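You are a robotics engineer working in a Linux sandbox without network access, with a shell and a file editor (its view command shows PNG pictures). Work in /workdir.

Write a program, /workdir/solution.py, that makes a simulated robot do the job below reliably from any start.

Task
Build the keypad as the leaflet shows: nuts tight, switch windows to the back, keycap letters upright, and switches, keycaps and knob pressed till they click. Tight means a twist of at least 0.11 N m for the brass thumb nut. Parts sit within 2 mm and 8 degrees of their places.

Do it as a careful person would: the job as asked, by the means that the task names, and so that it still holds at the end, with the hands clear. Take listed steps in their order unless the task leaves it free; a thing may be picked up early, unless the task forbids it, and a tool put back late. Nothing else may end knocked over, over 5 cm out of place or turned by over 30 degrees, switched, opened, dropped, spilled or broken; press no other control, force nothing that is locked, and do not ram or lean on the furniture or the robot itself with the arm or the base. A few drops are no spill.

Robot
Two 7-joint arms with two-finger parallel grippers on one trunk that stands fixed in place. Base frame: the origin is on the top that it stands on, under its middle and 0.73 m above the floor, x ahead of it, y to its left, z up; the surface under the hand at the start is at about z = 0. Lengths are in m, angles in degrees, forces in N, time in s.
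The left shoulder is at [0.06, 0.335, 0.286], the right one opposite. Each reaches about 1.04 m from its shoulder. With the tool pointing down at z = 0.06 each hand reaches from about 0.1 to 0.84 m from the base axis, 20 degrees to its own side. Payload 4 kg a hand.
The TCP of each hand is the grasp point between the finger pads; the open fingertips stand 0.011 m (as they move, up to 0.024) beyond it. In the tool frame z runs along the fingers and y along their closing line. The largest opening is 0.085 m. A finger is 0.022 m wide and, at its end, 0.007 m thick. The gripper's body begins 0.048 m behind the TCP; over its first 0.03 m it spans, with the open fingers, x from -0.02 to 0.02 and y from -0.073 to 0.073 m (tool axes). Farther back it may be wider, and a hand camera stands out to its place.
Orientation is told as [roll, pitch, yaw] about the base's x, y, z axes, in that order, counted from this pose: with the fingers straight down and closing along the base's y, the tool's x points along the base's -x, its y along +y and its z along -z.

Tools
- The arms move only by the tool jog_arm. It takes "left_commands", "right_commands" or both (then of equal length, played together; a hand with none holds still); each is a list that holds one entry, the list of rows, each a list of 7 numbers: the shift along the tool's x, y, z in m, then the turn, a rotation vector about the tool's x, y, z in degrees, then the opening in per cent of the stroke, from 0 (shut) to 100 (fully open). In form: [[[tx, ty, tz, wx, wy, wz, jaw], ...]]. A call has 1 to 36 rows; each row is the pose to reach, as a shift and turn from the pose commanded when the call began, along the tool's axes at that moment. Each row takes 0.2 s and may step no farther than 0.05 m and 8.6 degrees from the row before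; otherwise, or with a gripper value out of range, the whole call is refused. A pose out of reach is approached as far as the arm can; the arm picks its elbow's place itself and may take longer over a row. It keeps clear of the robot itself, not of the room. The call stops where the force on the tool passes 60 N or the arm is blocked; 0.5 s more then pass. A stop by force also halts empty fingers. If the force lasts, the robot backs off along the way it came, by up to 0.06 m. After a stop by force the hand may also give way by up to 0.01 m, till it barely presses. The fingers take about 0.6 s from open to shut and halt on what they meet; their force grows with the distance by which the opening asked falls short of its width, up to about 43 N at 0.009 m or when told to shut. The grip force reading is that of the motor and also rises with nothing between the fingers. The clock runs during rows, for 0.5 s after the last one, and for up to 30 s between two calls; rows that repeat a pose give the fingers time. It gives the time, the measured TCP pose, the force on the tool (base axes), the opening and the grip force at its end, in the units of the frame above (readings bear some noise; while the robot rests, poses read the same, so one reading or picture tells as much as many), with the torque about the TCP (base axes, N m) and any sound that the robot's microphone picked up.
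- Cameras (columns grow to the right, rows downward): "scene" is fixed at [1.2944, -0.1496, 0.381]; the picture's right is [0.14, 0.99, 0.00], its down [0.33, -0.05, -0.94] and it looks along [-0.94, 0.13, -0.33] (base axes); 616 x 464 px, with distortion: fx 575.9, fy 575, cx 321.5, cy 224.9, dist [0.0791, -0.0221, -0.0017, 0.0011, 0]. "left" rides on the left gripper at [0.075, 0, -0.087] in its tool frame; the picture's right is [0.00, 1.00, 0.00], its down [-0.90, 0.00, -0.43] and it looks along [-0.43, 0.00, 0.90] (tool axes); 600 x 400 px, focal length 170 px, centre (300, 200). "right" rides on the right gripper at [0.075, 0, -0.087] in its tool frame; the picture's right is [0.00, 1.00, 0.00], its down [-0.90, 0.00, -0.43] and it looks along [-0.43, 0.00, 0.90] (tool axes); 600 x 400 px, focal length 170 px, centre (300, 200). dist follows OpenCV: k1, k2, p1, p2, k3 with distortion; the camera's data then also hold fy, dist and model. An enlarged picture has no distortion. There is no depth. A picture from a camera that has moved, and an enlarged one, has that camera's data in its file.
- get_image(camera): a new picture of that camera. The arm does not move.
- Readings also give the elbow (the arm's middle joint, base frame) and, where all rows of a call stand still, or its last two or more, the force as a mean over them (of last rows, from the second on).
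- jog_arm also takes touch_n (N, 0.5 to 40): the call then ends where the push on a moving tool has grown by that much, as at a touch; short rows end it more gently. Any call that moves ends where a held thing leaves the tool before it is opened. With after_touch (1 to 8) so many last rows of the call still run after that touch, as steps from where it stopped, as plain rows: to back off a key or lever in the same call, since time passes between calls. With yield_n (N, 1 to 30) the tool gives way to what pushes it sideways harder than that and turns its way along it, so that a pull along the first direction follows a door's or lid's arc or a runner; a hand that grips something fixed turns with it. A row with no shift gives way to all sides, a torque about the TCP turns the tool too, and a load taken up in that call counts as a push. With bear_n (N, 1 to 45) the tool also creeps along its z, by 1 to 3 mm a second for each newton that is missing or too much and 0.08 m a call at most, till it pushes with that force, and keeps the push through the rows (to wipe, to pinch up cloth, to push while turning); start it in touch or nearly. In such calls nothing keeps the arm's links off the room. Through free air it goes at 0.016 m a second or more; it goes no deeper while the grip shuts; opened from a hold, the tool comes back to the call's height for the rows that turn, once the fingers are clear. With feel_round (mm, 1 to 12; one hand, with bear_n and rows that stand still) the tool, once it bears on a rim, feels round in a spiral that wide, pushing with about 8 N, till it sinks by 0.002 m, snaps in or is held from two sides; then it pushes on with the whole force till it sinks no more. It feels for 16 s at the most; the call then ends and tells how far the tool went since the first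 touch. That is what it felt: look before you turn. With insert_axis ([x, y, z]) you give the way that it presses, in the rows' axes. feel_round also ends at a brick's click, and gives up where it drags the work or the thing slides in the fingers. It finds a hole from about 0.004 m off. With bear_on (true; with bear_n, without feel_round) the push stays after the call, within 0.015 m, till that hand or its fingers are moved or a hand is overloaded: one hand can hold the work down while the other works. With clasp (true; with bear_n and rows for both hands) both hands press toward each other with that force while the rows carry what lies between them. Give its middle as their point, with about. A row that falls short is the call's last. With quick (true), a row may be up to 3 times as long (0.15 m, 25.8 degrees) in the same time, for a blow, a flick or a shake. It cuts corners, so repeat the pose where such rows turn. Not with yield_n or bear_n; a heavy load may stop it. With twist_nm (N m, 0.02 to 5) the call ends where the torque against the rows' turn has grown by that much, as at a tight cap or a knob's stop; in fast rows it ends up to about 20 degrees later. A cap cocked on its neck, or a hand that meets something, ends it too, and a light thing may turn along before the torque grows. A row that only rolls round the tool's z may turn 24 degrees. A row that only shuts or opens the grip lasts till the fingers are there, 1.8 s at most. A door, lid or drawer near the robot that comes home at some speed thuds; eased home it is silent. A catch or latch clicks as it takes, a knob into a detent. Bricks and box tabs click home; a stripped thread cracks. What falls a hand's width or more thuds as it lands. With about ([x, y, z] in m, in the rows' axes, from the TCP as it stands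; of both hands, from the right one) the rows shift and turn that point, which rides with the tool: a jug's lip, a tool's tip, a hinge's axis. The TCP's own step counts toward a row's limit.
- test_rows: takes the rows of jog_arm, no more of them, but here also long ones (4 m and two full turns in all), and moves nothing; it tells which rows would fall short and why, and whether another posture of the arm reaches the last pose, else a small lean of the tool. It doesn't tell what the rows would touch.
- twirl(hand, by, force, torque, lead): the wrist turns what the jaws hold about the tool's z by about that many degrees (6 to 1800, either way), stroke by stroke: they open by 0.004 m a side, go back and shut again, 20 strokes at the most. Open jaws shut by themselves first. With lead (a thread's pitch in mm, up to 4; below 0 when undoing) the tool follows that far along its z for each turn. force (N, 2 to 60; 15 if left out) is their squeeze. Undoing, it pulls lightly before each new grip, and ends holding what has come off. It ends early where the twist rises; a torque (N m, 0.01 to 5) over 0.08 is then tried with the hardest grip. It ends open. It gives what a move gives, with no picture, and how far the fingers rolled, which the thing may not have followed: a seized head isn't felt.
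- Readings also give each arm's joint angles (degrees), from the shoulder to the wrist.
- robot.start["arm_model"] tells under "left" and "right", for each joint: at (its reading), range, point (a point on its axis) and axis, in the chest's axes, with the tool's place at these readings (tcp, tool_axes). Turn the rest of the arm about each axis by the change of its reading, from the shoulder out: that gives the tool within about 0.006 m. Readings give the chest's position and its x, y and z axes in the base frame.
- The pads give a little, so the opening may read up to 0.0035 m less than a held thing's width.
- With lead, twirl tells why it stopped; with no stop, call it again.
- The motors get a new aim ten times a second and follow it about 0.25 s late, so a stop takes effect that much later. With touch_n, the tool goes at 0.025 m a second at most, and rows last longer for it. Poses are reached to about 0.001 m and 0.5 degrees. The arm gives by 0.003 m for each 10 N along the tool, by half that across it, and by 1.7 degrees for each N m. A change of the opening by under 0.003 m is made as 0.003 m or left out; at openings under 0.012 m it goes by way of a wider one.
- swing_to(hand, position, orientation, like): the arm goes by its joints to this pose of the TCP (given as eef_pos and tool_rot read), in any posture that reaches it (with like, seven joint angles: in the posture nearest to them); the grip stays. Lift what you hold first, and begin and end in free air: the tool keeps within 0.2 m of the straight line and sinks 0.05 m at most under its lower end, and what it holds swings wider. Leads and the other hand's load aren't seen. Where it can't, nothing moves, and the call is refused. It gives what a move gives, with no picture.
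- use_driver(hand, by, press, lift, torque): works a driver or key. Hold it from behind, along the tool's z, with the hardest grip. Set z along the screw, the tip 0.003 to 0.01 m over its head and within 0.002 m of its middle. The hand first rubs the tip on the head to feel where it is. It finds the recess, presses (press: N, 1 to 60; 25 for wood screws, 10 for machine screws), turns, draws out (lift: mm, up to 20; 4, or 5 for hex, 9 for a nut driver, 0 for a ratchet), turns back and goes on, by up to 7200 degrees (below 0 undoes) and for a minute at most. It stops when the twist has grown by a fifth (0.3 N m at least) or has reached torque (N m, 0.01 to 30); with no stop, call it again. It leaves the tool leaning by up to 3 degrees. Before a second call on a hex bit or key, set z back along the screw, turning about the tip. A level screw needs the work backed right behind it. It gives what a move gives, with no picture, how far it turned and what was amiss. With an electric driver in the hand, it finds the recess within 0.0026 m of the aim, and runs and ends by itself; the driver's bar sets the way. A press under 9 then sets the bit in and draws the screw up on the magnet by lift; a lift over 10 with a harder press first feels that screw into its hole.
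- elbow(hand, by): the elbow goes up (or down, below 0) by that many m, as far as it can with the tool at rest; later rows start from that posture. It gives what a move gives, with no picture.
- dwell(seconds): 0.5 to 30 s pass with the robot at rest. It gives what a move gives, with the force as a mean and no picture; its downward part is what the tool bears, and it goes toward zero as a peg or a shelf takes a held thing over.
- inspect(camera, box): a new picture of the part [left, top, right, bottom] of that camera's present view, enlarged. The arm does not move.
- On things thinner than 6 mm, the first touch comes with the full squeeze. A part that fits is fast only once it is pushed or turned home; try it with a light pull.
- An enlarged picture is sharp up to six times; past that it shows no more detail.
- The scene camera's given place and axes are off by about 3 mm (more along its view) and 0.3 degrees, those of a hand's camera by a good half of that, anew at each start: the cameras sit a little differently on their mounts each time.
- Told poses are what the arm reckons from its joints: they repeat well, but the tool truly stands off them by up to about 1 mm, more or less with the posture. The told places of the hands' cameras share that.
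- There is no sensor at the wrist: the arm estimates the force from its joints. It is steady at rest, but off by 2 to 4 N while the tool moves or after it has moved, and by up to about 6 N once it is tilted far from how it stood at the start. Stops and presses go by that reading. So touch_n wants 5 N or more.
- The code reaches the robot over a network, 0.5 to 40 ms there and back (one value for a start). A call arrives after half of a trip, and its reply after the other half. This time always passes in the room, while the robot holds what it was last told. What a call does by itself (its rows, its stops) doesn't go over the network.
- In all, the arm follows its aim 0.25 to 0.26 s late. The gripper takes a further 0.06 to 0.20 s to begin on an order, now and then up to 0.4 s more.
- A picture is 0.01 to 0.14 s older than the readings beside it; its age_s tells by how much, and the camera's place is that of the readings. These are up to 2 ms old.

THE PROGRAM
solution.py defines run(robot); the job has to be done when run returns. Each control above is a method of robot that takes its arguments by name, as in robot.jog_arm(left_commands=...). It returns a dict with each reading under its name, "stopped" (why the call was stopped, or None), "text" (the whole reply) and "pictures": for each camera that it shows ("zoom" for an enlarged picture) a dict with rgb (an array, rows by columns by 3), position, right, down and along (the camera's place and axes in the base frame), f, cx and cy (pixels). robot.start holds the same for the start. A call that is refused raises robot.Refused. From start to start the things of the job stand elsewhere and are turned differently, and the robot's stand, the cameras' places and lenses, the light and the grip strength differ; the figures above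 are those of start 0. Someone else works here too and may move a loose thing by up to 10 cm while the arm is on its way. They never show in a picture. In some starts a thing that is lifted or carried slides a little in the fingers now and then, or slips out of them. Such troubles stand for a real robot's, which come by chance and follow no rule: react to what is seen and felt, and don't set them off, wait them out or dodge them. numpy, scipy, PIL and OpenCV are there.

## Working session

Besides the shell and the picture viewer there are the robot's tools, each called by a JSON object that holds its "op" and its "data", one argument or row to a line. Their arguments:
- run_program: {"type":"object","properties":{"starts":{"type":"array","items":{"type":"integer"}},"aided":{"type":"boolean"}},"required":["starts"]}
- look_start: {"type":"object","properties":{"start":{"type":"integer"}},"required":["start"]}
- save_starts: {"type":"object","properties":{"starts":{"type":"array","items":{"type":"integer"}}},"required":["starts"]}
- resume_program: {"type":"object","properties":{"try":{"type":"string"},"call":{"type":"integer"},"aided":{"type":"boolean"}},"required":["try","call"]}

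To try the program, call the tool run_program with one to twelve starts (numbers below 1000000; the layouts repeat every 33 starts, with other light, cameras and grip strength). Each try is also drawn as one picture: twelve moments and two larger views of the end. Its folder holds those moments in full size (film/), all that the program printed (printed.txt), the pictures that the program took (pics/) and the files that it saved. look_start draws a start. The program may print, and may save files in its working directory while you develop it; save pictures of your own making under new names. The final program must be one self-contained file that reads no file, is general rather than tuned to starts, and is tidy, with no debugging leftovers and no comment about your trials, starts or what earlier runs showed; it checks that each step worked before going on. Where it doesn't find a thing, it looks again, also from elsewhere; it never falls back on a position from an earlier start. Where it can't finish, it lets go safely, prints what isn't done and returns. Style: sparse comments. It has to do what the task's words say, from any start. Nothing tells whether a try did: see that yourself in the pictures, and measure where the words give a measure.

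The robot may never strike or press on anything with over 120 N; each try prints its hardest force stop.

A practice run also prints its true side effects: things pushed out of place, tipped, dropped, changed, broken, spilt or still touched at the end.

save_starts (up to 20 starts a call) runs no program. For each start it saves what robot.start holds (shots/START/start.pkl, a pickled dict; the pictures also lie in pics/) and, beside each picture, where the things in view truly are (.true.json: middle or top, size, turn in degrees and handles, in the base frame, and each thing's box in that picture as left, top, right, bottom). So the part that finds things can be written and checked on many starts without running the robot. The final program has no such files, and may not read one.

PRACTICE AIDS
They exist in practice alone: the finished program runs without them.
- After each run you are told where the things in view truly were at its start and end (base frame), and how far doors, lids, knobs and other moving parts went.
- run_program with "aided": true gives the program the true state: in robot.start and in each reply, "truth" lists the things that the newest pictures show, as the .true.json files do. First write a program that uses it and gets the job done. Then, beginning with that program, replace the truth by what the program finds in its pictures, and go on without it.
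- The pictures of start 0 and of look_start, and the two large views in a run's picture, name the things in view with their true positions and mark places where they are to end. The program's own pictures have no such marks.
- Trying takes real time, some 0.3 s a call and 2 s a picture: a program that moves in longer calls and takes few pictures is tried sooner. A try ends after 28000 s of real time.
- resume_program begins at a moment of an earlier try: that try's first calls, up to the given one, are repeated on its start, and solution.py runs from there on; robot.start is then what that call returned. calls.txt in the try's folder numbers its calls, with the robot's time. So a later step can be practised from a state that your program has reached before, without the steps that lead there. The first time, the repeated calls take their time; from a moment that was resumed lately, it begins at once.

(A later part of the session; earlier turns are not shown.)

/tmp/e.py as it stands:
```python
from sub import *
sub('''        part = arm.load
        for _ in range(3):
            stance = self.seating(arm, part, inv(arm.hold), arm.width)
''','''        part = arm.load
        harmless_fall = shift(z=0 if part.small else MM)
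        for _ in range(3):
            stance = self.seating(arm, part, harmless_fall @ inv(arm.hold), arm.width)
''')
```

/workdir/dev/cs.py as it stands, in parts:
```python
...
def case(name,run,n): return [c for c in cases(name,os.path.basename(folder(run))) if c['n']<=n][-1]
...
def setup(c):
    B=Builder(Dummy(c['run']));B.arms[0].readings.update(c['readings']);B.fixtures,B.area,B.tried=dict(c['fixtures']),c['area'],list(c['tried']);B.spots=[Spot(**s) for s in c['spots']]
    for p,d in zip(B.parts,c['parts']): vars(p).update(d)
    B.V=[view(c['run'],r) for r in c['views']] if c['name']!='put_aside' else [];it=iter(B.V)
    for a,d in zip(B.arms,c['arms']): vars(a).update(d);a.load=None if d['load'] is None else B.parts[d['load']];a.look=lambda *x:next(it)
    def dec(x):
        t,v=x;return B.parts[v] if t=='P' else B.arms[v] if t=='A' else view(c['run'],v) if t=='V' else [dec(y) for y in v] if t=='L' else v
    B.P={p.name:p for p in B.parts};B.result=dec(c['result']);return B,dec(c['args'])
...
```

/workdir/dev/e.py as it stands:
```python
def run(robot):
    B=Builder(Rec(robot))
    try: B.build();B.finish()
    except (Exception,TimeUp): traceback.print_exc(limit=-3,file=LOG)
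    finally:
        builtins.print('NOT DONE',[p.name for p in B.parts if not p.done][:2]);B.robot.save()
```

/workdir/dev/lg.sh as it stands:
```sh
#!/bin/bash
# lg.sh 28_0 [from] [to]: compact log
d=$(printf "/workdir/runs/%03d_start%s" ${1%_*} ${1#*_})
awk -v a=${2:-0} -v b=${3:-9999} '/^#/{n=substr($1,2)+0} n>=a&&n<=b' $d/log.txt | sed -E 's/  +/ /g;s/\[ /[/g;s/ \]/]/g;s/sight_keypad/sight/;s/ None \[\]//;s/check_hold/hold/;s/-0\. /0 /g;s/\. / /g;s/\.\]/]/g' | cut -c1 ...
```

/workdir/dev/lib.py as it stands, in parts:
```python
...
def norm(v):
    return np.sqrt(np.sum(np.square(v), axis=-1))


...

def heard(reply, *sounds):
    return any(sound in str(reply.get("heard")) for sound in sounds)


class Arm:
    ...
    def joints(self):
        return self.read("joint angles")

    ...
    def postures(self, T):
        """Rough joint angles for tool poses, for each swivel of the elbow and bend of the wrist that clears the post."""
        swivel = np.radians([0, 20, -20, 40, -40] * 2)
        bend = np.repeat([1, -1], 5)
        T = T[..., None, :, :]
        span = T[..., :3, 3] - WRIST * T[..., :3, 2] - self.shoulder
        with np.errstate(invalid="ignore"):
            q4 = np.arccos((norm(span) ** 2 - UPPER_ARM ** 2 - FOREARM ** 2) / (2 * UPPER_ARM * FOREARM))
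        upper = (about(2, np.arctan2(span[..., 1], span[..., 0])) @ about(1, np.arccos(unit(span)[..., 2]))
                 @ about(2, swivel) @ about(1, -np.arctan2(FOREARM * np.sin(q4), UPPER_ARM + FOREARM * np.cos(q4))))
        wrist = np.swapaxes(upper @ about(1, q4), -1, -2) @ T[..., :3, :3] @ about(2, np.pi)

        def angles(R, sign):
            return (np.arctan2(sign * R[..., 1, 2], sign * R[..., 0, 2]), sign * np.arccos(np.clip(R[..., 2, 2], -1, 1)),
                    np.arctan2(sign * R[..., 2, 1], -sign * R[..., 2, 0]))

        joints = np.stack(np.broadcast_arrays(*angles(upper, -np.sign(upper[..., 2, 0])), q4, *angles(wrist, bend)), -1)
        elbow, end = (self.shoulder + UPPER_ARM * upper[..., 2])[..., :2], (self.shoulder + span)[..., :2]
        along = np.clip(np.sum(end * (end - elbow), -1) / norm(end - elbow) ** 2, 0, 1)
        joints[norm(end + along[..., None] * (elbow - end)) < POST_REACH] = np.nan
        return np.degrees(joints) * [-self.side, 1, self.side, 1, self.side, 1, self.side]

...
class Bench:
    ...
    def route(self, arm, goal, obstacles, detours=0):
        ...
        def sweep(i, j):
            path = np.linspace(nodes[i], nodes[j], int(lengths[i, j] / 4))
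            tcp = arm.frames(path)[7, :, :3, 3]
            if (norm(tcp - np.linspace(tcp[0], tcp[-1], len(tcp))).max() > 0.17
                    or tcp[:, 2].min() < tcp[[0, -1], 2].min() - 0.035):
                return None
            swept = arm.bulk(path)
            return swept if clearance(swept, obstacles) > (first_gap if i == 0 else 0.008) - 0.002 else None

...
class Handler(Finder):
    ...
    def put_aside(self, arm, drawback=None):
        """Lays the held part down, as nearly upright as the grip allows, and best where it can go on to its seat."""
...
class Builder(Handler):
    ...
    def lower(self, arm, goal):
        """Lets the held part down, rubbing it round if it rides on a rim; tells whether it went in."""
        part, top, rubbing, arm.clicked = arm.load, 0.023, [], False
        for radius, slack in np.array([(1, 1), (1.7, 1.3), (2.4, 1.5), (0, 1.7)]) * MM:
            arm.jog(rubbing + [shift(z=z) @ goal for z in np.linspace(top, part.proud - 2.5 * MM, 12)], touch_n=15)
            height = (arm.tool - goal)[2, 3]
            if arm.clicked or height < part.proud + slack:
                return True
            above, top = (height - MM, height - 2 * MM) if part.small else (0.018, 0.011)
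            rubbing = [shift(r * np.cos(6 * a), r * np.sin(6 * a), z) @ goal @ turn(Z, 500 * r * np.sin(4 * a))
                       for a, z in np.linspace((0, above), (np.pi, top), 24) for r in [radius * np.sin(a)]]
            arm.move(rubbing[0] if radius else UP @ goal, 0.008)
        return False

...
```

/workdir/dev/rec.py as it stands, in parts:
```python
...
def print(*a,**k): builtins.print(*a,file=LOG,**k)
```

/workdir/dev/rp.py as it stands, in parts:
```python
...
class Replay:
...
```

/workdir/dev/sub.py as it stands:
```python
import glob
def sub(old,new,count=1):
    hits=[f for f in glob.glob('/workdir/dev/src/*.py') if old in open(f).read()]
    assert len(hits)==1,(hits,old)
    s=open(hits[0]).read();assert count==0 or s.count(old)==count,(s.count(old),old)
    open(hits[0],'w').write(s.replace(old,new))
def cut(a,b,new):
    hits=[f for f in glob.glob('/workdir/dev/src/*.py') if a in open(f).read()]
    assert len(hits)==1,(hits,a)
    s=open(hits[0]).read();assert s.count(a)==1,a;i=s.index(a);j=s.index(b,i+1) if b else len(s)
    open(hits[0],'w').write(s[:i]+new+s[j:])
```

```bash
cd /workdir/dev; python3 - <<'P'
from sub import *
sub('''def heard(reply, *sounds):''','''def shaky(joints):
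    """With its shoulder and its wrist both straight, an arm can't hold the tool still."""
    return np.hypot(joints[..., 1], joints[..., 5]) < 20


def heard(reply, *sounds):''')
sub('''        joints[norm(end + along[..., None] * (elbow - end)) < POST_REACH] = np.nan
''','''        joints[(norm(end + along[..., None] * (elbow - end)) < POST_REACH) | shaky(np.degrees(joints))] = np.nan
''')
sub('''                    or tcp[:, 2].min() < tcp[[0, -1], 2].min() - 0.035):''','''                    or tcp[:, 2].min() < tcp[[0, -1], 2].min() - 0.035 or shaky(path).any() and not shaky(path[0])):''')
P
W=150 bash lg.sh 47_242 370 445; python3 rp.py 47_242 376 383; W=150 bash lg.sh 47_247 160 190;  W=150 bash lg.sh 47_247 775 850
```

```text
#374 t571/1330 identify yellow switch [701.7 69 0] y141 t0 
#374 t571/1330 plan yellow switch l c3.8 lean0 pitch0 tip[6 0 8.8] 
#378 t576/1333 review yellow switch [701.5 69.5 0] y142 t0 ag0.63 
#383 TROUBLE yellow switch : the fingers met something at the yellow switch
#386 t586/1341 identify yellow switch [701.9 69.8 0] y142 t0 
#386 t586/1341 plan yellow switch l c5.4 lean0 pitch0 tip[6 0 8.8] 
#390 t601/1349 review yellow switch [702.2 69 0] y141 t0 ag0.74 
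#396 TROUBLE yellow switch : the fingers met something at the yellow switch
#400 t620/1362 identify yellow switch [702.2 69.2 0] y141 t0 
#400 t620/1362 plan yellow switch l c6.7 lean0 pitch0 tip[6 0 8.8] 
#404 t629/1367 review yellow switch [701.5 69.1 0] y141 t0 ag0.69 
#409 TROUBLE yellow switch : the fingers met something at the yellow switch
#412 t640/1378 identify yellow switch [702 68.9 0] y141 t0 
#412 t640/1378 plan yellow switch l c8.5 lean0 pitch0 tip[6 0 8.8] 
#416 t651/1384 review yellow switch [702.3 69 0] y142 t0 ag0.73 
#422 TROUBLE yellow switch : the fingers met something at the yellow switch
#425 t667/1396 identify yellow switch [701.1 68.9 -0] y141 t0 
#425 t667/1396 plan yellow switch l c9.7 lean0 pitch0 tip[9 0 8.8] 
#430 t679/1403 review yellow switch [701.4 69.2 0] y142 t0 ag0.67 
#435 t685/1408 hold w14.1 ag0.91 d[0.2 0 0.1] r[0 -1 0] 
#438 t690/1414 hold w14.1 ag0.91 d[-0.6 0.1 -0.1] r[0 0 -0] 
#441 t696/1419 put_aside 
#444 t698/1421 identify yellow switch [392.9 43.8 0.3] y62 t30 
#444 t698/1421 plan yellow switch l c0.4 lean30 pitch0 tip[0 0 8.8] 
376 swing l 574.8 [22. 65. -1. 38.  1. 77. 16.] -> [697.3  73.2  84.3] F [0.8, -0.1, -0.2] T -0.13 w24.3
377 jog_a l 575.5 [0.0, 0.0, 0.0, 0.0, 23.6] -> [697.1  73.2  84. ] F [0.9, -0.2, 0.0] T -0.14 w24.3
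378 421_zoom.png l | 379 jog_a l 578.3 [-0.4, -0.2, 50.0, -0.2, 23.6] touch_n=12 -> [696.9  73.3  38.2] F [-1.9, 1.5, 6.0] T -0.3 w24.7
380 jog_a l 580.4 [-0.0, -0.0, -50.0, 0.0, 23.6] -> [696.6  73.4  84. ] F [-0.4, -1.6, 0.1] T -0.14 w24.3
381 swing l 582.4 [ 22.  66.  -3.  12.   3. 102.  38.] -> [701.4  70.2 209.9] F [0.4, -1.4, -0.1] T -0.12 w24.3
382 jog_a l 583.1 [0.0, 0.0, 0.0, 0.0, 23.6] -> [701.5  70.3 209.6] F [0.2, -1.8, 1.0] T -0.13 w24.3
383 426_zoom.png l | #167 t209/261 sight [604 -19.2 0] y-120 t0 ag0.63 d[0.2 0.2 0] r[0 0 -0.1] 
#172 t212/265 hold w11.9 ag0.99 d[0.1 -0.4 -0.3] r[0 -0.3 0.1] 
#173 jog err [-0.6 0.4 -21.2] F [0.71 0.63 -0.19] stopped in row 9 (right hand): the force []
#175 jog err [-0.7 0.3 -4.2] F [1.05 -1.79 -6.61]
#177 jog err [-0.6 0.2 -4.1] F [0.89 -2.05 -5.72]
#179 jog err [-0.9 -0.3 -4.2] F [3.21 -1.86 -5.69]
#185 t246/305 sight [602 -18.2 0] y-120 t0 ag0.82 d[-2 1 0] r[0 0 0.1] 
#185 t246/305 height board 2.41 ag0.82 d[0.3 -0.1 2.4] r[-0.2 -0.5 0.1] 
#188 t252/310 poke r c0.2 lean0 pitch0 tip[40 12 2.3] 
#189 t254/312 push_home board True 
#776 t1200/1814 hold w20.9 ag0.94 d[0.5 0.2 -0.5] r[0 0.5 0] 
#780 t1203/1821 sight [611.7 -6 0] y-129 t0 ag0.66 d[-0.2 -0.1 0] r[0 0 -0.1] 
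#783 t1208/1826 hold w20.9 ag0.95 d[1 0 -2.4] r[0.4 -0.2 0] 
#784 jog err [0.5 0.3 -4.8] F [-0.74 -2.32 -6.71]
#786 jog err [0.3 0.2 -4.8] F [0.15 -3.28 -6.22]
#788 jog err [0.4 0 -4.8] F [-1.54 -2.48 -8.1]
#790 jog err [-0.2 -0.2 -4.4] F [-0.88 -1.18 -8.51]
#795 t1241/1917 sight [610.6 -7.7 0] y-128 t0 ag0.72 d[-1.1 -1.6 0] r[0 0 0.3] 
#798 t1245/1920 hold w20.9 ag0.85 d[0 0.2 -0.2] r[0 0.1 0] 
#799 jog err [0.8 -0.1 -4.5] F [-0.52 -1.38 -5]
#801 jog err [0.2 -0.3 -4.5] F [0.29 0.63 -6.49]
#803 jog err [-0.1 -0.1 -4.5] F [-1.9 -1.8 -5.49]
#805 jog err [-0.4 -0.1 -4.5] F [-1.12 -0.73 -5.8]
#810 t1279/2007 sight [608.8 -8.7 0] y-128 t0 ag0.75 d[-1.9 -1 0] r[0 0 0.1] 
#813 t1283/2010 hold w20.9 ag0.93 d[-0.3 -0.3 0.1] r[-0.1 0.3 0] 
#814 jog err [0.5 0.3 -4.9] F [-1.16 -3.66 -6.59]
#816 jog err [0.3 0 -4.9] F [-1.33 -2.15 -7.6]
#818 jog err [0.2 -0.1 -4.9] F [-1.03 -3.5 -8.4]
#820 jog err [-0.5 -0.4 -4.9] F [-2.82 -4.92 -7.68]
#821 TROUBLE knob : the knob does not go in
#824 t1317/2096 hold w20.9 ag0.95 d[0 0.2 0.3] r[0.1 0.2 -0] 
#827 t1323/2100 put_aside 
#830 t1324/2102 identify knob [394.8 104.3 0] y0 t0 
#830 t1324/2102 plan knob l c0.6 lean0 pitch0 tip[0 0 2] 
#835 t1332/2106 review knob [394.6 104.7 -0] y2 t0 ag0.86 
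#840 t1338/2111 hold w20.9 ag0.98 d[0 0 -0] r[0 -0.1 0] 
#844 t1342/2117 sight [607.8 -9.1 0] y-128 t0 ag0.91 d[-0.9 -0.4 0] r[0 0 -0.3] 
#847 t1345/2119 hold w20.9 ag0.97 d[-0.3 -0.2 0.6] r[-0.1 1.4 -0] 
#848 jog err [0.1 -0.3 -1.5] F [-2.6 0.66 -2.34]
```

```bash
cd /workdir/dev; python3 - <<'P'
import cv2,numpy as np
from rp import Replay
R=Replay('47_242')
def fitw(a,h=400): return cv2.resize(a,(int(a.shape[1]*h/a.shape[0]),h))
a=[fitw(cv2.imread(R.files[i-1])) for i in (378,386)]+[fitw(cv2.imread(R.d+'/o378.jpg'))]
b=[fitw(cv2.imread('/workdir/runs/047_start247/o%d.jpg'%i)) for i in (795,798)]
a,b=np.hstack(a),np.hstack(b); w=max(a.shape[1],b.shape[1])
cv2.imwrite('/tmp/pv.png',np.vstack([np.pad(x,((0,0),(0,w-x.shape[1]),(0,0))) for x in (a,b)]))
P
grep -n "plan knob\|sight" ../runs/047_start247/log.txt | tail -22 | cut -c1-140
```

```text
113:#473 t717/1148 sight_keypad [610.6  -6.5   0. ] y-128 t0 ag0.92 d[0.4 0.4 0. ] r[-0.   0.  -0.2]  
114:#478 t729/1172 sight_keypad [611.   -6.1   0. ] y-129 t0 ag0.91 d[0.4 0.4 0. ] r[-0.   0.  -0.1]  
115:#483 t742/1196 sight_keypad [611.1  -5.6   0. ] y-129 t0 ag0.91 d[0.1 0.5 0. ] r[-0.  0.  0.]  
117:#489 t762/1236 sight_keypad [611.   -5.1   0. ] y-129 t0 ag0.92 d[-0.   0.5  0. ] r[-0.   0.  -0.1]  
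118:#494 t764/1240 sight_keypad [611.  -5.   0.] y-129 t0 ag0.77 d[-0.   0.1  0. ] r[-0.  0.  0.]  
125:#516 t795/1267 sight_keypad [611.5  -5.7   0. ] y-129 t0 ag0.71 d[ 0.5 -0.7  0. ] r[-0. -0. -0.]  
134:#545 t849/1338 sight_keypad [611.2  -5.8   0. ] y-129 t0 ag0.87 d[-0.3 -0.1  0. ] r[-0.   0.   0.1]  
142:#573 t888/1382 sight_keypad [611.2  -5.1   0. ] y-129 t0 ag0.95 d[0.1 0.8 0. ] r[-0.   0.  -0.1]  
150:#599 t927/1438 sight_keypad [611.5  -5.5   0. ] y-129 t0 ag0.84 d[ 0.3 -0.4  0. ] r[ 0. -0. -0.]  
157:#622 t966/1493 sight_keypad [611.4  -4.8   0. ] y-129 t0 ag0.87 d[-0.1  0.7  0. ] r[ 0.  -0.   0.2]  
164:#645 t999/1534 sight_keypad [611.2  -5.3   0. ] y-128 t0 ag0.85 d[-0.2 -0.5  0. ] r[ 0.  -0.   0.1]  
171:#669 t1043/1586 sight_keypad [611.5  -5.3   0. ] y-128 t0 ag0.91 d[0.3 0.  0. ] r[ 0. -0. -0.]  
179:#695 t1078/1628 sight_keypad [612.   -5.1   0. ] y-128 t0 ag0.91 d[0.4 0.2 0. ] r[-0.  0. -0.]  
187:#723 t1112/1680 sight_keypad [612.6  -6.2   0. ] y-128 t0 ag0.69 d[ 0.6 -1.1  0. ] r[ 0. -0.  0.]  cpu10
197:#754 t1171/1779 sight_keypad [612.  -6.   0.] y-128 t0 ag0.78 d[-0.6  0.3  0. ] r[-0.  0. -0.]  
202:#767 t1190/1807 plan knob r c0.3 lean0 pitch0 tip[0. 0. 2.]  
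205:#780 t1203/1821 sight_keypad [611.7  -6.    0. ] y-129 t0 ag0.66 d[-0.2 -0.1  0. ] r[ 0.  -0.  -0.1]  
211:#795 t1241/1917 sight_keypad [610.6  -7.7   0. ] y-128 t0 ag0.72 d[-1.1 -1.6  0. ] r[ 0.  -0.   0.3]  
217:#810 t1279/2007 sight_keypad [608.8  -8.7   0. ] y-128 t0 ag0.75 d[-1.9 -1.   0. ] r[ 0.  -0.   0.1]  
227:#830 t1324/2102 plan knob l c0.6 lean0 pitch0 tip[0. 0. 2.]  
230:#844 t1342/2117 sight_keypad [607.8  -9.1   0. ] y-128 t0 ag0.91 d[-0.9 -0.4  0. ] r[-0.  -0.  -0.3]  
234:#861 t1360/2150 sight_keypad [608.3  -9.4   0. ] y-128 t0 ag0.97 d[ 0.5 -0.3  0. ] r[-0.  0.  0.]  
```

View /tmp/pv.png

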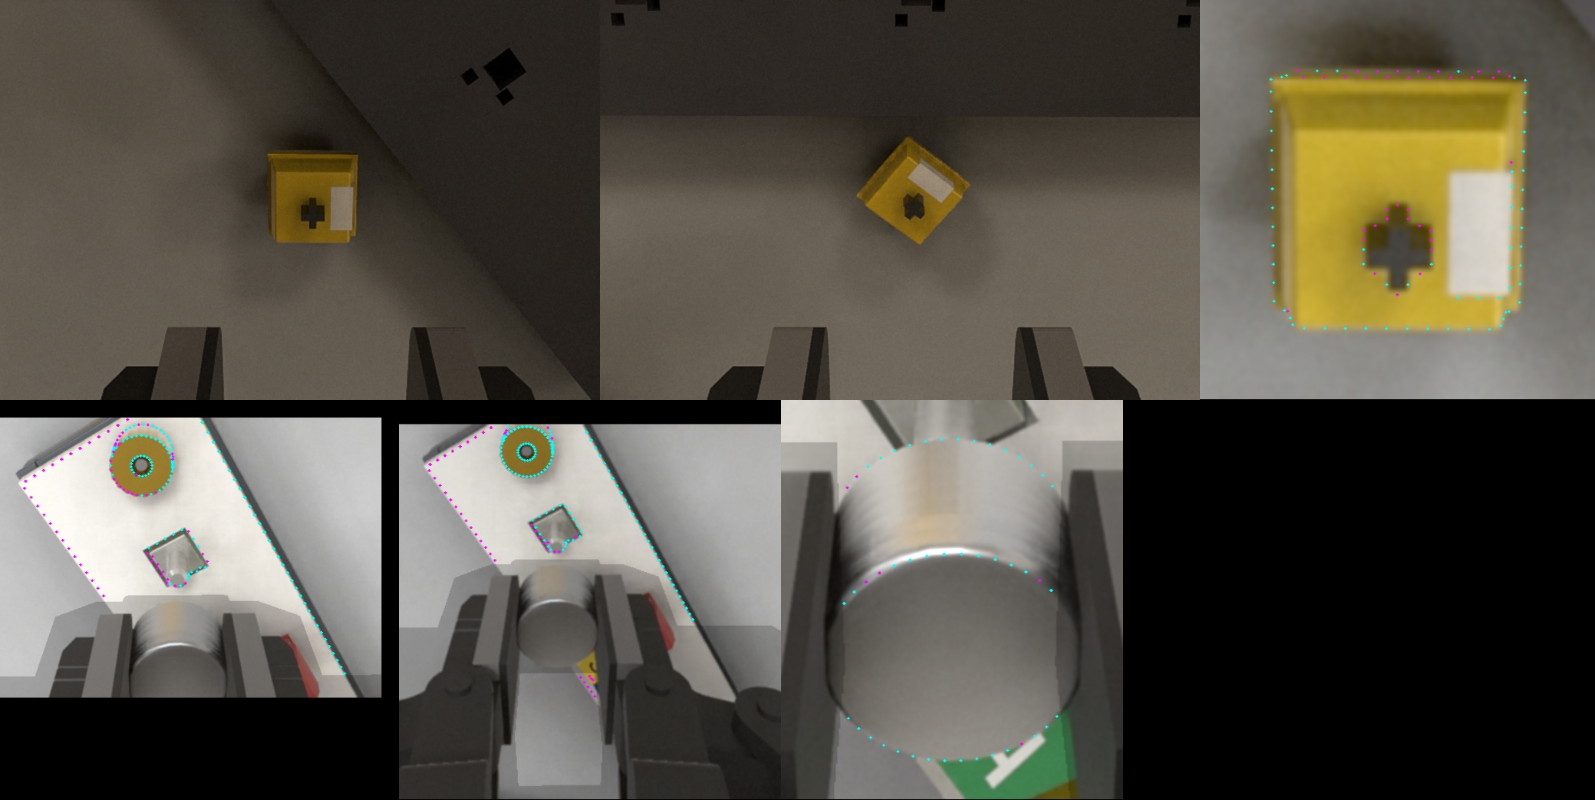

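```bash
cd /workdir/dev; python3 - <<'P'
from sub import *
sub('''            if arm.clicked or height < part.proud + slack:''','''            if arm.clicked or height < part.proud + slack * (3 if part.kind == "knob" else 1):''')
P
bash build.sh rec.py dbg.py case.py e.py; cp -r src snap/src49; cp ../solution.py snap/49.py
cat > t2.py <<'P'
from cs import *
c=case('put_aside','47_240',675); B,args=setup(c); a=args[0]
class Stop(Exception): pass
def drive(arm,w,T=None): print(arm.name,np.round(arm.joints),np.round(w)); raise Stop()
B.drive=drive
for k in range(3):
    try: B.put_aside(a)
    except Stop: break
    except Trouble as e: print(e)
P
python3 t2.py
```

```text
right [ 36.   2.  -6. 121.  40.  -3.   8.] [[ 22.  49.   0. 122.  94. -54. -10.]]
```

{"op": "run_program", "data": {
  "starts": [273,248,249,250,251,252,253,254,255,256]
}}

```text
start 273: the program ran to its end; ended at 1184 s after 804 calls; force stops 0; side effects: none; picture: runs/049_start273/film.png
truly, at the start (base frame, m): keypad base middle [0.17, 0.144, 0.016], turned 92.0 degrees; keypad circuit board middle [0.258, 0.408, 0.01], turned 127.0 degrees; switch plate middle [0.382, 0.24, 0.019], turned -90.0 degrees; brass thumb nut middle [0.328, 0.049, 0.006], turned 41.0 degrees; brass thumb nut middle [0.162, 0.281, 0.006], turned 153.0 degrees; yellow key switch middle [0.138, -0.027, 0.009], turned 79.0 degrees; red key switch middle [0.394, -0.398, 0.009], turned 172.0 degrees; green key switch middle [0.202, 0.005, 0.009], turned 48.0 degrees; blue key switch middle [0.357, -0.033, 0.009], turned 46.0 degrees; purple key switch middle [0.453, -0.158, 0.009], turned -62.0 degrees; yellow keycap middle [0.267, 0.006, 0.005], turned -131.0 degrees; red keycap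 middle [0.284, -0.444, 0.005], turned -140.0 degrees; green keycap middle [0.295, 0.139, 0.005], turned 172.0 degrees; blue keycap middle [0.425, -0.295, 0.005], turned 159.0 degrees; purple keycap middle [0.223, -0.114, 0.005], turned -110.0 degrees; volume knob middle [0.219, -0.076, 0.008], turned 42.0 degrees
truly, at the end (base frame, m): keypad base middle [0.339, -0.169, 0.016], turned 116.0 degrees; keypad circuit board middle [0.34, -0.169, 0.024], turned 116.0 degrees; switch plate middle [0.34, -0.169, 0.018], turned 116.0 degrees; brass thumb nut middle [0.367, -0.242, 0.027], turned 64.0 degrees; yellow key switch middle [0.347, -0.163, 0.022], turned 116.0 degrees; red key switch middle [0.33, -0.171, 0.022], turned 116.0 degrees; green key switch middle [0.356, -0.18, 0.022], turned 116.0 degrees; blue key switch middle [0.339, -0.146, 0.022], turned 116.0 degrees; purple key switch middle [0.325, -0.117, 0.022], turned 116.0 degrees; yellow keycap middle [0.347, -0.163, 0.033], turned 116.0 degrees; red keycap middle [0.33, -0.171, 0.033], turned 116.0 degrees; green keycap middle [0.356, -0.18, 0.033], turned 116.0 degrees; blue keycap middle [0.339, -0.146, 0.033], turned 116.0 degrees; purple keycap middle [0.325, -0.117, 0.033], turned 116.0 degrees; volume knob middle [0.36, -0.21, 0.031], turned 18.0 degrees; black parts block middle [0.218, -0.259, 0.007], turned -68.0 degrees
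NOT DONE []

start 248: the program ran to its end; ended at 1082 s after 749 calls; force stops 0; side effects: none; picture: runs/049_start248/film.png
truly, at the start (base frame, m): keypad base middle [0.319, 0.108, 0.016], turned -25.0 degrees; keypad circuit board middle [0.186, 0.427, 0.01], turned 80.0 degrees; switch plate middle [0.413, 0.282, 0.019], turned -97.0 degrees; brass thumb nut middle [0.252, 0.199, 0.006], turned -156.0 degrees; brass thumb nut middle [0.455, 0.412, 0.006], turned -177.0 degrees; yellow key switch middle [0.282, -0.376, 0.009], turned 100.0 degrees; red key switch middle [0.317, -0.025, 0.009], turned 61.0 degrees; green key switch middle [0.248, -0.082, 0.007], turned 89.0 degrees; blue key switch middle [0.369, -0.24, 0.009], turned -24.0 degrees; purple key switch middle [0.388, -0.187, 0.009], turned 101.0 degrees; yellow keycap middle [0.457, -0.031, 0.005], turned -169.0 degrees; red keycap middle [0.451, 0.136, 0.005], turned 11.0 degrees; green keycap middle [0.198, 0.196, 0.005], turned -152.0 degrees; blue keycap middle [0.438, -0.216, 0.005], turned -111.0 degrees; purple keycap middle [0.343, -0.142, 0.019], turned -100.0 degrees; volume knob middle [0.003, 0.226, 0.008], turned -74.0 degrees
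truly, at the end (base frame, m): keypad base middle [0.336, 0.07, 0.016], turned -24.0 degrees; keypad circuit board middle [0.336, 0.07, 0.024], turned -24.0 degrees; switch plate middle [0.336, 0.07, 0.018], turned -24.0 degrees; brass thumb nut middle [0.267, 0.108, 0.027], turned -180.0 degrees; brass thumb nut middle [0.41, 0.046, 0.027], turned 69.0 degrees; yellow key switch middle [0.334, 0.06, 0.022], turned -24.0 degrees; red key switch middle [0.341, 0.078, 0.022], turned -23.0 degrees; green key switch middle [0.316, 0.068, 0.022], turned -24.0 degrees; yellow keycap middle [0.334, 0.06, 0.033], turned -24.0 degrees; red keycap middle [0.341, 0.078, 0.033], turned -24.0 degrees; green keycap middle [0.316, 0.068, 0.033], turned -24.0 degrees; blue keycap middle [0.351, 0.053, 0.033], turned -23.0 degrees; purple keycap middle [0.38, 0.04, 0.033], turned -23.0 degrees; volume knob middle [0.293, 0.088, 0.031], turned -54.0 degrees; keypad leaflet middle [0.597, 0.06, 0.133], turned -90.0 degrees; board rest middle [0.373, 0.301, 0.008], turned -97.0 degrees
NOT DONE []

start 249: the program ran to its end; ended at 1037 s after 754 calls; force stops 0; side effects: none; picture: runs/049_start249/film.png
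truly, at the start (base frame, m): keypad base middle [0.43, 0.077, 0.016], turned -102.0 degrees; keypad circuit board middle [0.196, -0.137, 0.01], turned 167.0 degrees; switch plate middle [0.229, 0.148, 0.019], turned 1.0 degrees; brass thumb nut middle [0.514, -0.013, 0.006], turned -9.0 degrees; brass thumb nut middle [0.399, -0.27, 0.006], turned -150.0 degrees; yellow key switch middle [0.939, -0.037, 0.009], turned 17.0 degrees; red key switch middle [0.905, 0.085, 0.009], turned 49.0 degrees; green key switch middle [0.549, -0.004, 0.009], turned -33.0 degrees; blue key switch middle [0.612, -0.139, 0.009], turned -160.0 degrees; purple key switch middle [0.579, 0.075, 0.009], turned 146.0 degrees; yellow keycap middle [0.914, -0.137, 0.005], turned -56.0 degrees; red keycap middle [0.568, 0.154, 0.005], turned 149.0 degrees; green keycap middle [0.519, -0.075, 0.005], turned -150.0 degrees; blue keycap middle [0.633, 0.159, 0.005], turned -92.0 degrees; purple keycap middle [0.661, -0.057, 0.019], turned -43.0 degrees; volume knob middle [0.556, -0.156, 0.008], turned -1.0 degrees
truly, at the end (base frame, m): keypad base middle [0.435, 0.091, 0.016], turned -111.0 degrees; keypad circuit board middle [0.435, 0.091, 0.024], turned -111.0 degrees; switch plate middle [0.435, 0.091, 0.018], turned -111.0 degrees; brass thumb nut middle [0.471, 0.161, 0.027], turned -3.0 degrees; brass thumb nut middle [0.415, 0.016, 0.027], turned -161.0 degrees; yellow key switch middle [0.426, 0.093, 0.022], turned -111.0 degrees; red key switch middle [0.444, 0.086, 0.022], turned -111.0 degrees; green key switch middle [0.433, 0.111, 0.022], turned -111.0 degrees; blue key switch middle [0.419, 0.075, 0.022], turned -111.0 degrees; purple key switch middle [0.407, 0.045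, 0.022], turned -111.0 degrees; yellow keycap middle [0.426, 0.093, 0.033], turned -111.0 degrees; red keycap middle [0.444, 0.086, 0.033], turned -111.0 degrees; green keycap middle [0.433, 0.111, 0.033], turned -111.0 degrees; blue keycap middle [0.419, 0.075, 0.033], turned -111.0 degrees; purple keycap middle [0.407, 0.045, 0.033], turned -111.0 degrees; volume knob middle [0.452, 0.134, 0.031], turned 42.0 degrees
NOT DONE []

start 250: the program ran to its end; ended at 1369 s after 956 calls; force stops 0; side effects: none; picture: runs/049_start250/film.png
truly, at the start (base frame, m): keypad base middle [0.51, 0.013, 0.016], turned -179.0 degrees; keypad circuit board middle [0.892, 0.182, 0.01], turned 33.0 degrees; switch plate middle [0.728, 0.064, 0.019], turned 175.0 degrees; brass thumb nut middle [0.558, -0.153, 0.006], turned 111.0 degrees; brass thumb nut middle [0.591, -0.105, 0.006], turned 99.0 degrees; red key switch middle [0.256, -0.13, 0.009], turned -47.0 degrees; green key switch middle [0.209, -0.077, 0.009], turned -52.0 degrees; blue key switch middle [0.551, -0.106, 0.009], turned -84.0 degrees; purple key switch middle [0.589, 0.101, 0.009], turned -105.0 degrees; yellow keycap middle [0.506, 0.093, 0.005], turned 55.0 degrees; red keycap middle [0.37, 0.173, 0.005], turned -118.0 degrees; green keycap middle [0.187, 0.045, 0.019], turned 43.0 degrees; blue keycap middle [0.18, -0.197, 0.005], turned 142.0 degrees; purple keycap middle [0.434, -0.119, 0.005], turned 89.0 degrees; volume knob middle [0.46, 0.149, 0.008], turned 112.0 degrees; keypad leaflet middle [0.492, -0.301, 0.133], turned 179.0 degrees
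truly, at the end (base frame, m): keypad base middle [0.512, 0.008, 0.016], turned 173.0 degrees; keypad circuit board middle [0.512, 0.008, 0.024], turned 173.0 degrees; switch plate middle [0.512, 0.008, 0.018], turned 173.0 degrees; brass thumb nut middle [0.434, 0.01, 0.027], turned 83.0 degrees; brass thumb nut middle [0.588, -0.01, 0.027], turned 96.0 degrees; yellow key switch middle [0.512, 0.018, 0.022], turned 172.0 degrees; red key switch middle [0.509, -0.001, 0.022], turned 173.0 degrees; green key switch middle [0.531, 0.016, 0.022], turned 173.0 degrees; blue key switch middle [0.493, 0.021, 0.022], turned 172.0 degrees; purple key switch middle [0.461, 0.025, 0.022], turned 173.0 degrees; yellow keycap middle [0.512, 0.018, 0.033], turned 172.0 degrees; red keycap middle [0.509, -0.001, 0.033], turned 172.0 degrees; green keycap middle [0.531, 0.016, 0.033], turned 172.0 degrees; blue keycap middle [0.493, 0.021, 0.033], turned 172.0 degrees; purple keycap middle [0.461, 0.025, 0.033], turned 172.0 degrees; volume knob middle [0.558, 0.002, 0.031], turned 127.0 degrees
NOT DONE []

start 251: the program ran to its end; ended at 1138 s after 792 calls; force stops 0; side effects: none; picture: runs/049_start251/film.png
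truly, at the start (base frame, m): keypad base middle [0.305, 0.243, 0.016], turned -44.0 degrees; keypad circuit board middle [0.663, 0.097, 0.01], turned -9.0 degrees; switch plate middle [0.746, -0.059, 0.019], turned 179.0 degrees; brass thumb nut middle [0.878, 0.084, 0.006], turned 138.0 degrees; brass thumb nut middle [0.58, 0.027, 0.006], turned 14.0 degrees; yellow key switch middle [0.526, -0.12, 0.009], turned 99.0 degrees; red key switch middle [0.228, -0.116, 0.009], turned -145.0 degrees; green key switch middle [0.431, 0.152, 0.009], turned 173.0 degrees; blue key switch middle [0.544, 0.151, 0.009], turned 62.0 degrees; purple key switch middle [0.417, -0.079, 0.008], turned -50.0 degrees; yellow keycap middle [0.595, -0.077, 0.005], turned 0.0 degrees; red keycap middle [0.439, 0.091, 0.005], turned -135.0 degrees; green keycap middle [0.503, 0.007, 0.005], turned 19.0 degrees; purple keycap middle [0.446, -0.007, 0.005], turned 80.0 degrees; volume knob middle [0.783, -0.246, 0.008], turned 92.0 degrees; keypad leaflet middle [0.414, -0.286, 0.133], turned -173.0 degrees
truly, at the end (base frame, m): keypad base middle [0.257, 0.111, 0.016], turned 14.0 degrees; keypad circuit board middle [0.257, 0.111, 0.024], turned 14.0 degrees; switch plate middle [0.257, 0.111, 0.018], turned 14.0 degrees; brass thumb nut middle [0.179, 0.1, 0.027], turned 164.0 degrees; brass thumb nut middle [0.331, 0.138, 0.027], turned 8.0 degrees; yellow key switch middle [0.261, 0.102, 0.022], turned 14.0 degrees; red key switch middle [0.256, 0.121, 0.022], turned 14.0 degrees; green key switch middle [0.243, 0.098, 0.022], turned 14.0 degrees; blue key switch middle [0.28, 0.107, 0.022], turned 14.0 degrees; purple key switch middle [0.311, 0.115, 0.022], turned 14.0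 degrees; yellow keycap middle [0.261, 0.102, 0.033], turned 14.0 degrees; red keycap middle [0.256, 0.121, 0.033], turned 14.0 degrees; green keycap middle [0.243, 0.098, 0.033], turned 14.0 degrees; blue keycap middle [0.28, 0.107, 0.033], turned 14.0 degrees; purple keycap middle [0.311, 0.115, 0.033], turned 14.0 degrees; volume knob middle [0.212, 0.1, 0.031], turned -141.0 degrees
NOT DONE []

start 252: the program ran to its end; ended at 1069 s after 733 calls; force stops 0; side effects: none; picture: runs/049_start252/film.png
truly, at the start (base frame, m): keypad base middle [0.257, -0.138, 0.016], turned -9.0 degrees; keypad circuit board middle [0.183, 0.178, 0.024], turned 103.0 degrees; switch plate middle [0.312, 0.163, 0.019], turned -75.0 degrees; brass thumb nut middle [0.315, -0.069, 0.006], turned -118.0 degrees; brass thumb nut middle [0.28, 0.008, 0.006], turned -146.0 degrees; yellow key switch middle [0.321, -0.452, 0.009], turned -49.0 degrees; red key switch middle [0.38, -0.407, 0.009], turned 97.0 degrees; green key switch middle [0.243, -0.508, 0.009], turned -29.0 degrees; blue key switch middle [0.329, -0.258, 0.009], turned 171.0 degrees; yellow keycap middle [0.152, -0.268, 0.005], turned 16.0 degrees; green keycap middle [0.386, -0.257, 0.005], turned -152.0 degrees; blue keycap middle [0.229, -0.28, 0.019], turned 28.0 degrees; purple keycap middle [0.263, -0.367, 0.019], turned -131.0 degrees; volume knob middle [0.22, 0.013, 0.008], turned -124.0 degrees; keypad leaflet middle [0.559, -0.093, 0.133], turned -92.0 degrees; black parts block middle [0.25, -0.354, 0.007], turned -89.0 degrees
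truly, at the end (base frame, m): keypad base middle [0.268, -0.144, 0.016], turned -17.0 degrees; keypad circuit board middle [0.268, -0.144, 0.024], turned -17.0 degrees; switch plate middle [0.268, -0.144, 0.018], turned -17.0 degrees; brass thumb nut middle [0.196, -0.113, 0.027], turned -146.0 degrees; brass thumb nut middle [0.345, -0.159, 0.027], turned 157.0 degrees; yellow key switch middle [0.268, -0.154, 0.022], turned -17.0 degrees; red key switch middle [0.273, -0.135, 0.022], turned -17.0 degrees; blue key switch middle [0.286, -0.159, 0.022], turned -17.0 degrees; yellow keycap middle [0.268, -0.154, 0.033], turned -17.0 degrees; red keycap middle [0.273, -0.135, 0.033], turned -17.0 degrees; green keycap middle [0.249, -0.148, 0.033], turned -17.0 degrees; blue keycap middle [0.286, -0.159, 0.033], turned -17.0 degrees; purple keycap middle [0.316, -0.169, 0.033], turned -17.0 degrees; volume knob middle [0.224, -0.13, 0.031], turned -96.0 degrees; black parts block middle [0.25, -0.354, 0.007], turned -89.0 degrees; keypad leaflet middle [0.559, -0.093, 0.133], turned -92.0 degrees
NOT DONE []

start 253: the program ran to its end; ended at 1196 s after 792 calls; force stops 0; side effects: none; picture: runs/049_start253/film.png
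truly, at the start (base frame, m): keypad base middle [0.613, 0.01, 0.016], turned -179.0 degrees; keypad circuit board middle [0.88, 0.145, 0.01], turned 14.0 degrees; switch plate middle [0.812, -0.038, 0.019], turned 160.0 degrees; brass thumb nut middle [0.785, -0.122, 0.006], turned -162.0 degrees; brass thumb nut middle [0.688, -0.114, 0.006], turned 56.0 degrees; yellow key switch middle [0.633, -0.132, 0.009], turned 171.0 degrees; red key switch middle [0.256, -0.115, 0.009], turned 123.0 degrees; green key switch middle [0.494, 0.097, 0.009], turned 35.0 degrees; blue key switch middle [0.371, -0.078, 0.009], turned -99.0 degrees; purple key switch middle [0.621, -0.051, 0.009], turned 133.0 degrees; yellow keycap middle [0.534, -0.13, 0.005], turned 58.0 degrees; red keycap middle [0.693, -0.055, 0.005], turned -75.0 degrees; green keycap middle [0.371, 0.134, 0.005], turned -53.0 degrees; blue keycap middle [0.285, 0.004, 0.019], turned 166.0 degrees; purple keycap middle [0.32, -0.097, 0.005], turned 11.0 degrees; volume knob middle [0.716, 0.093, 0.008], turned 99.0 degrees
truly, at the end (base frame, m): keypad base middle [0.291, 0.195, 0.016], turned -134.0 degrees; keypad circuit board middle [0.291, 0.195, 0.024], turned -134.0 degrees; switch plate middle [0.291, 0.196, 0.018], turned -134.0 degrees; brass thumb nut middle [0.351, 0.245, 0.027], turned -115.0 degrees; brass thumb nut middle [0.242, 0.134, 0.027], turned 113.0 degrees; yellow key switch middle [0.283, 0.201, 0.022], turned -135.0 degrees; red key switch middle [0.296, 0.188, 0.022], turned -135.0 degrees; green key switch middle [0.296, 0.215, 0.022], turned -135.0 degrees; blue key switch middle [0.269, 0.187, 0.022], turned -134.0 degrees; purple key switch middle [0.247, 0.164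, 0.022], turned -135.0 degrees; yellow keycap middle [0.283, 0.201, 0.033], turned -135.0 degrees; red keycap middle [0.296, 0.188, 0.033], turned -135.0 degrees; green keycap middle [0.296, 0.215, 0.033], turned -134.0 degrees; blue keycap middle [0.269, 0.187, 0.033], turned -135.0 degrees; purple keycap middle [0.247, 0.164, 0.033], turned -134.0 degrees; volume knob middle [0.323, 0.228, 0.031], turned 55.0 degrees
NOT DONE []

start 254: the program ran to its end; ended at 938 s after 680 calls; force stops 0; side effects: none; picture: runs/049_start254/film.png
truly, at the start (base frame, m): keypad base middle [0.775, -0.195, 0.016], turned 158.0 degrees; keypad circuit board middle [0.219, -0.076, 0.01], turned 151.0 degrees; switch plate middle [0.27, 0.1, 0.019], turned -3.0 degrees; brass thumb nut middle [0.503, -0.025, 0.006], turned -44.0 degrees; brass thumb nut middle [0.375, -0.06, 0.006], turned -160.0 degrees; yellow key switch middle [0.487, 0.161, 0.009], turned 5.0 degrees; red key switch middle [0.666, 0.081, 0.009], turned -56.0 degrees; green key switch middle [0.516, 0.094, 0.009], turned -122.0 degrees; blue key switch middle [0.366, -0.131, 0.009], turned -166.0 degrees; purple key switch middle [0.495, -0.065, 0.009], turned -161.0 degrees; yellow keycap middle [0.523, -0.23, 0.005], turned 1.0 degrees; red keycap middle [0.457, -0.037, 0.005], turned 41.0 degrees; green keycap middle [0.558, 0.07, 0.005], turned 69.0 degrees; blue keycap middle [0.569, 0.115, 0.005], turned 92.0 degrees; purple keycap middle [0.63, -0.02, 0.019], turned -51.0 degrees; volume knob middle [0.394, 0.047, 0.008], turned 166.0 degrees
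truly, at the end (base frame, m): keypad base middle [0.437, -0.199, 0.016], turned -123.0 degrees; keypad circuit board middle [0.437, -0.199, 0.024], turned -123.0 degrees; switch plate middle [0.437, -0.199, 0.018], turned -123.0 degrees; brass thumb nut middle [0.486, -0.138, 0.027], turned -96.0 degrees; brass thumb nut middle [0.401, -0.268, 0.027], turned 157.0 degrees; yellow key switch middle [0.428, -0.195, 0.022], turned -123.0 degrees; red key switch middle [0.444, -0.206, 0.022], turned -123.0 degrees; green key switch middle [0.439, -0.179, 0.022], turned -123.0 degrees; blue key switch middle [0.418, -0.211, 0.022], turned -123.0 degrees; purple key switch middle [0.4, -0.238, 0.022], turned -123.0 degrees; yellow keycap middle [0.428, -0.195, 0.033], turned -123.0 degrees; red keycap middle [0.444, -0.206, 0.033], turned -123.0 degrees; green keycap middle [0.439, -0.179, 0.033], turned -123.0 degrees; blue keycap middle [0.418, -0.211, 0.033], turned -123.0 degrees; purple keycap middle [0.4, -0.238, 0.033], turned -123.0 degrees; volume knob middle [0.463, -0.16, 0.031], turned 118.0 degrees
NOT DONE []

start 255: the program ran to its end; ended at 1113 s after 787 calls; force stops 0; side effects: none; picture: runs/049_start255/film.png
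truly, at the start (base frame, m): keypad base middle [0.095, -0.041, 0.016], turned -91.0 degrees; keypad circuit board middle [0.087, 0.215, 0.01], turned 0.0 degrees; switch plate middle [0.284, 0.193, 0.019], turned -91.0 degrees; brass thumb nut middle [0.193, -0.064, 0.006], turned 99.0 degrees; brass thumb nut middle [0.318, -0.081, 0.006], turned 158.0 degrees; yellow key switch middle [0.377, -0.006, 0.009], turned -162.0 degrees; red key switch middle [0.322, -0.464, 0.009], turned -135.0 degrees; green key switch middle [0.384, -0.19, 0.009], turned 119.0 degrees; blue key switch middle [0.37, -0.074, 0.009], turned -106.0 degrees; purple key switch middle [0.272, -0.06, 0.009], turned 125.0 degrees; red keycap middle [0.23, -0.109, 0.005], turned 60.0 degrees; green keycap middle [0.359, -0.125, 0.005], turned -133.0 degrees; blue keycap middle [0.416, -0.034, 0.005], turned 62.0 degrees; purple keycap middle [0.228, -0.48, 0.005], turned 63.0 degrees; volume knob middle [0.215, 0.311, 0.008], turned -78.0 degrees; keypad leaflet middle [0.553, -0.028, 0.133], turned -90.0 degrees
truly, at the end (base frame, m): keypad base middle [0.384, 0.152, 0.016], turned -105.0 degrees; keypad circuit board middle [0.384, 0.153, 0.024], turned -105.0 degrees; switch plate middle [0.384, 0.152, 0.018], turned -105.0 degrees; brass thumb nut middle [0.412, 0.226, 0.027], turned 169.0 degrees; brass thumb nut middle [0.371, 0.075, 0.027], turned 177.0 degrees; yellow key switch middle [0.374, 0.153, 0.022], turned -105.0 degrees; red key switch middle [0.393, 0.148, 0.022], turned -105.0 degrees; green key switch middle [0.379, 0.171, 0.022], turned -105.0 degrees; blue key switch middle [0.369, 0.135, 0.022], turned -105.0 degrees; yellow keycap middle [0.374, 0.153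, 0.033], turned -105.0 degrees; red keycap middle [0.393, 0.148, 0.033], turned -105.0 degrees; green keycap middle [0.379, 0.171, 0.033], turned -105.0 degrees; blue keycap middle [0.369, 0.135, 0.033], turned -105.0 degrees; purple keycap middle [0.361, 0.104, 0.033], turned -105.0 degrees; volume knob middle [0.396, 0.197, 0.031], turned -15.0 degrees; board rest middle [0.242, 0.207, 0.008], turned -91.0 degrees
NOT DONE []

start 256: the program ran to its end; ended at 1218 s after 861 calls; force stops 0; side effects: none; picture: runs/049_start256/film.png
truly, at the start (base frame, m): keypad base middle [0.23, 0.271, 0.016], turned -151.0 degrees; keypad circuit board middle [0.112, 0.591, 0.01], turned 91.0 degrees; switch plate middle [0.285, 0.488, 0.019], turned -78.0 degrees; brass thumb nut middle [0.406, 0.481, 0.006], turned -86.0 degrees; brass thumb nut middle [0.433, 0.325, 0.006], turned 134.0 degrees; yellow key switch middle [0.2, 0.092, 0.009], turned -176.0 degrees; red key switch middle [0.387, 0.018, 0.009], turned 129.0 degrees; green key switch middle [0.358, 0.13, 0.009], turned -103.0 degrees; blue key switch middle [0.374, -0.047, 0.009], turned 60.0 degrees; purple key switch middle [0.184, 0.027, 0.009], turned -25.0 degrees; yellow keycap middle [0.457, 0.225, 0.005], turned -37.0 degrees; red keycap middle [0.431, 0.164, 0.005], turned -107.0 degrees; green keycap middle [0.115, 0.066, 0.005], turned 42.0 degrees; blue keycap middle [0.296, 0.131, 0.019], turned -60.0 degrees; purple keycap middle [0.451, 0.052, 0.005], turned 165.0 degrees; volume knob middle [0.049, 0.626, 0.008], turned -25.0 degrees
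truly, at the end (base frame, m): keypad base middle [0.459, -0.124, 0.016], turned -167.0 degrees; keypad circuit board middle [0.459, -0.124, 0.024], turned -167.0 degrees; switch plate middle [0.459, -0.124, 0.018], turned -167.0 degrees; brass thumb nut middle [0.537, -0.114, 0.027], turned 140.0 degrees; brass thumb nut middle [0.385, -0.149, 0.027], turned 58.0 degrees; yellow key switch middle [0.455, -0.115, 0.022], turned -167.0 degrees; red key switch middle [0.459, -0.134, 0.022], turned -167.0 degrees; green key switch middle [0.474, -0.111, 0.022], turned -167.0 degrees; blue key switch middle [0.437, -0.119, 0.022], turned -167.0 degrees; yellow keycap middle [0.455, -0.115, 0.033], turned -167.0 degrees; red keycap middle [0.459, -0.134, 0.033], turned -167.0 degrees; green keycap middle [0.474, -0.111, 0.033], turned -167.0 degrees; blue keycap middle [0.437, -0.119, 0.033], turned -167.0 degrees; purple keycap middle [0.405, -0.127, 0.033], turned -167.0 degrees; volume knob middle [0.504, -0.114, 0.031], turned -104.0 degrees; black parts block middle [0.299, 0.068, 0.007], turned -91.0 degrees
NOT DONE []
```

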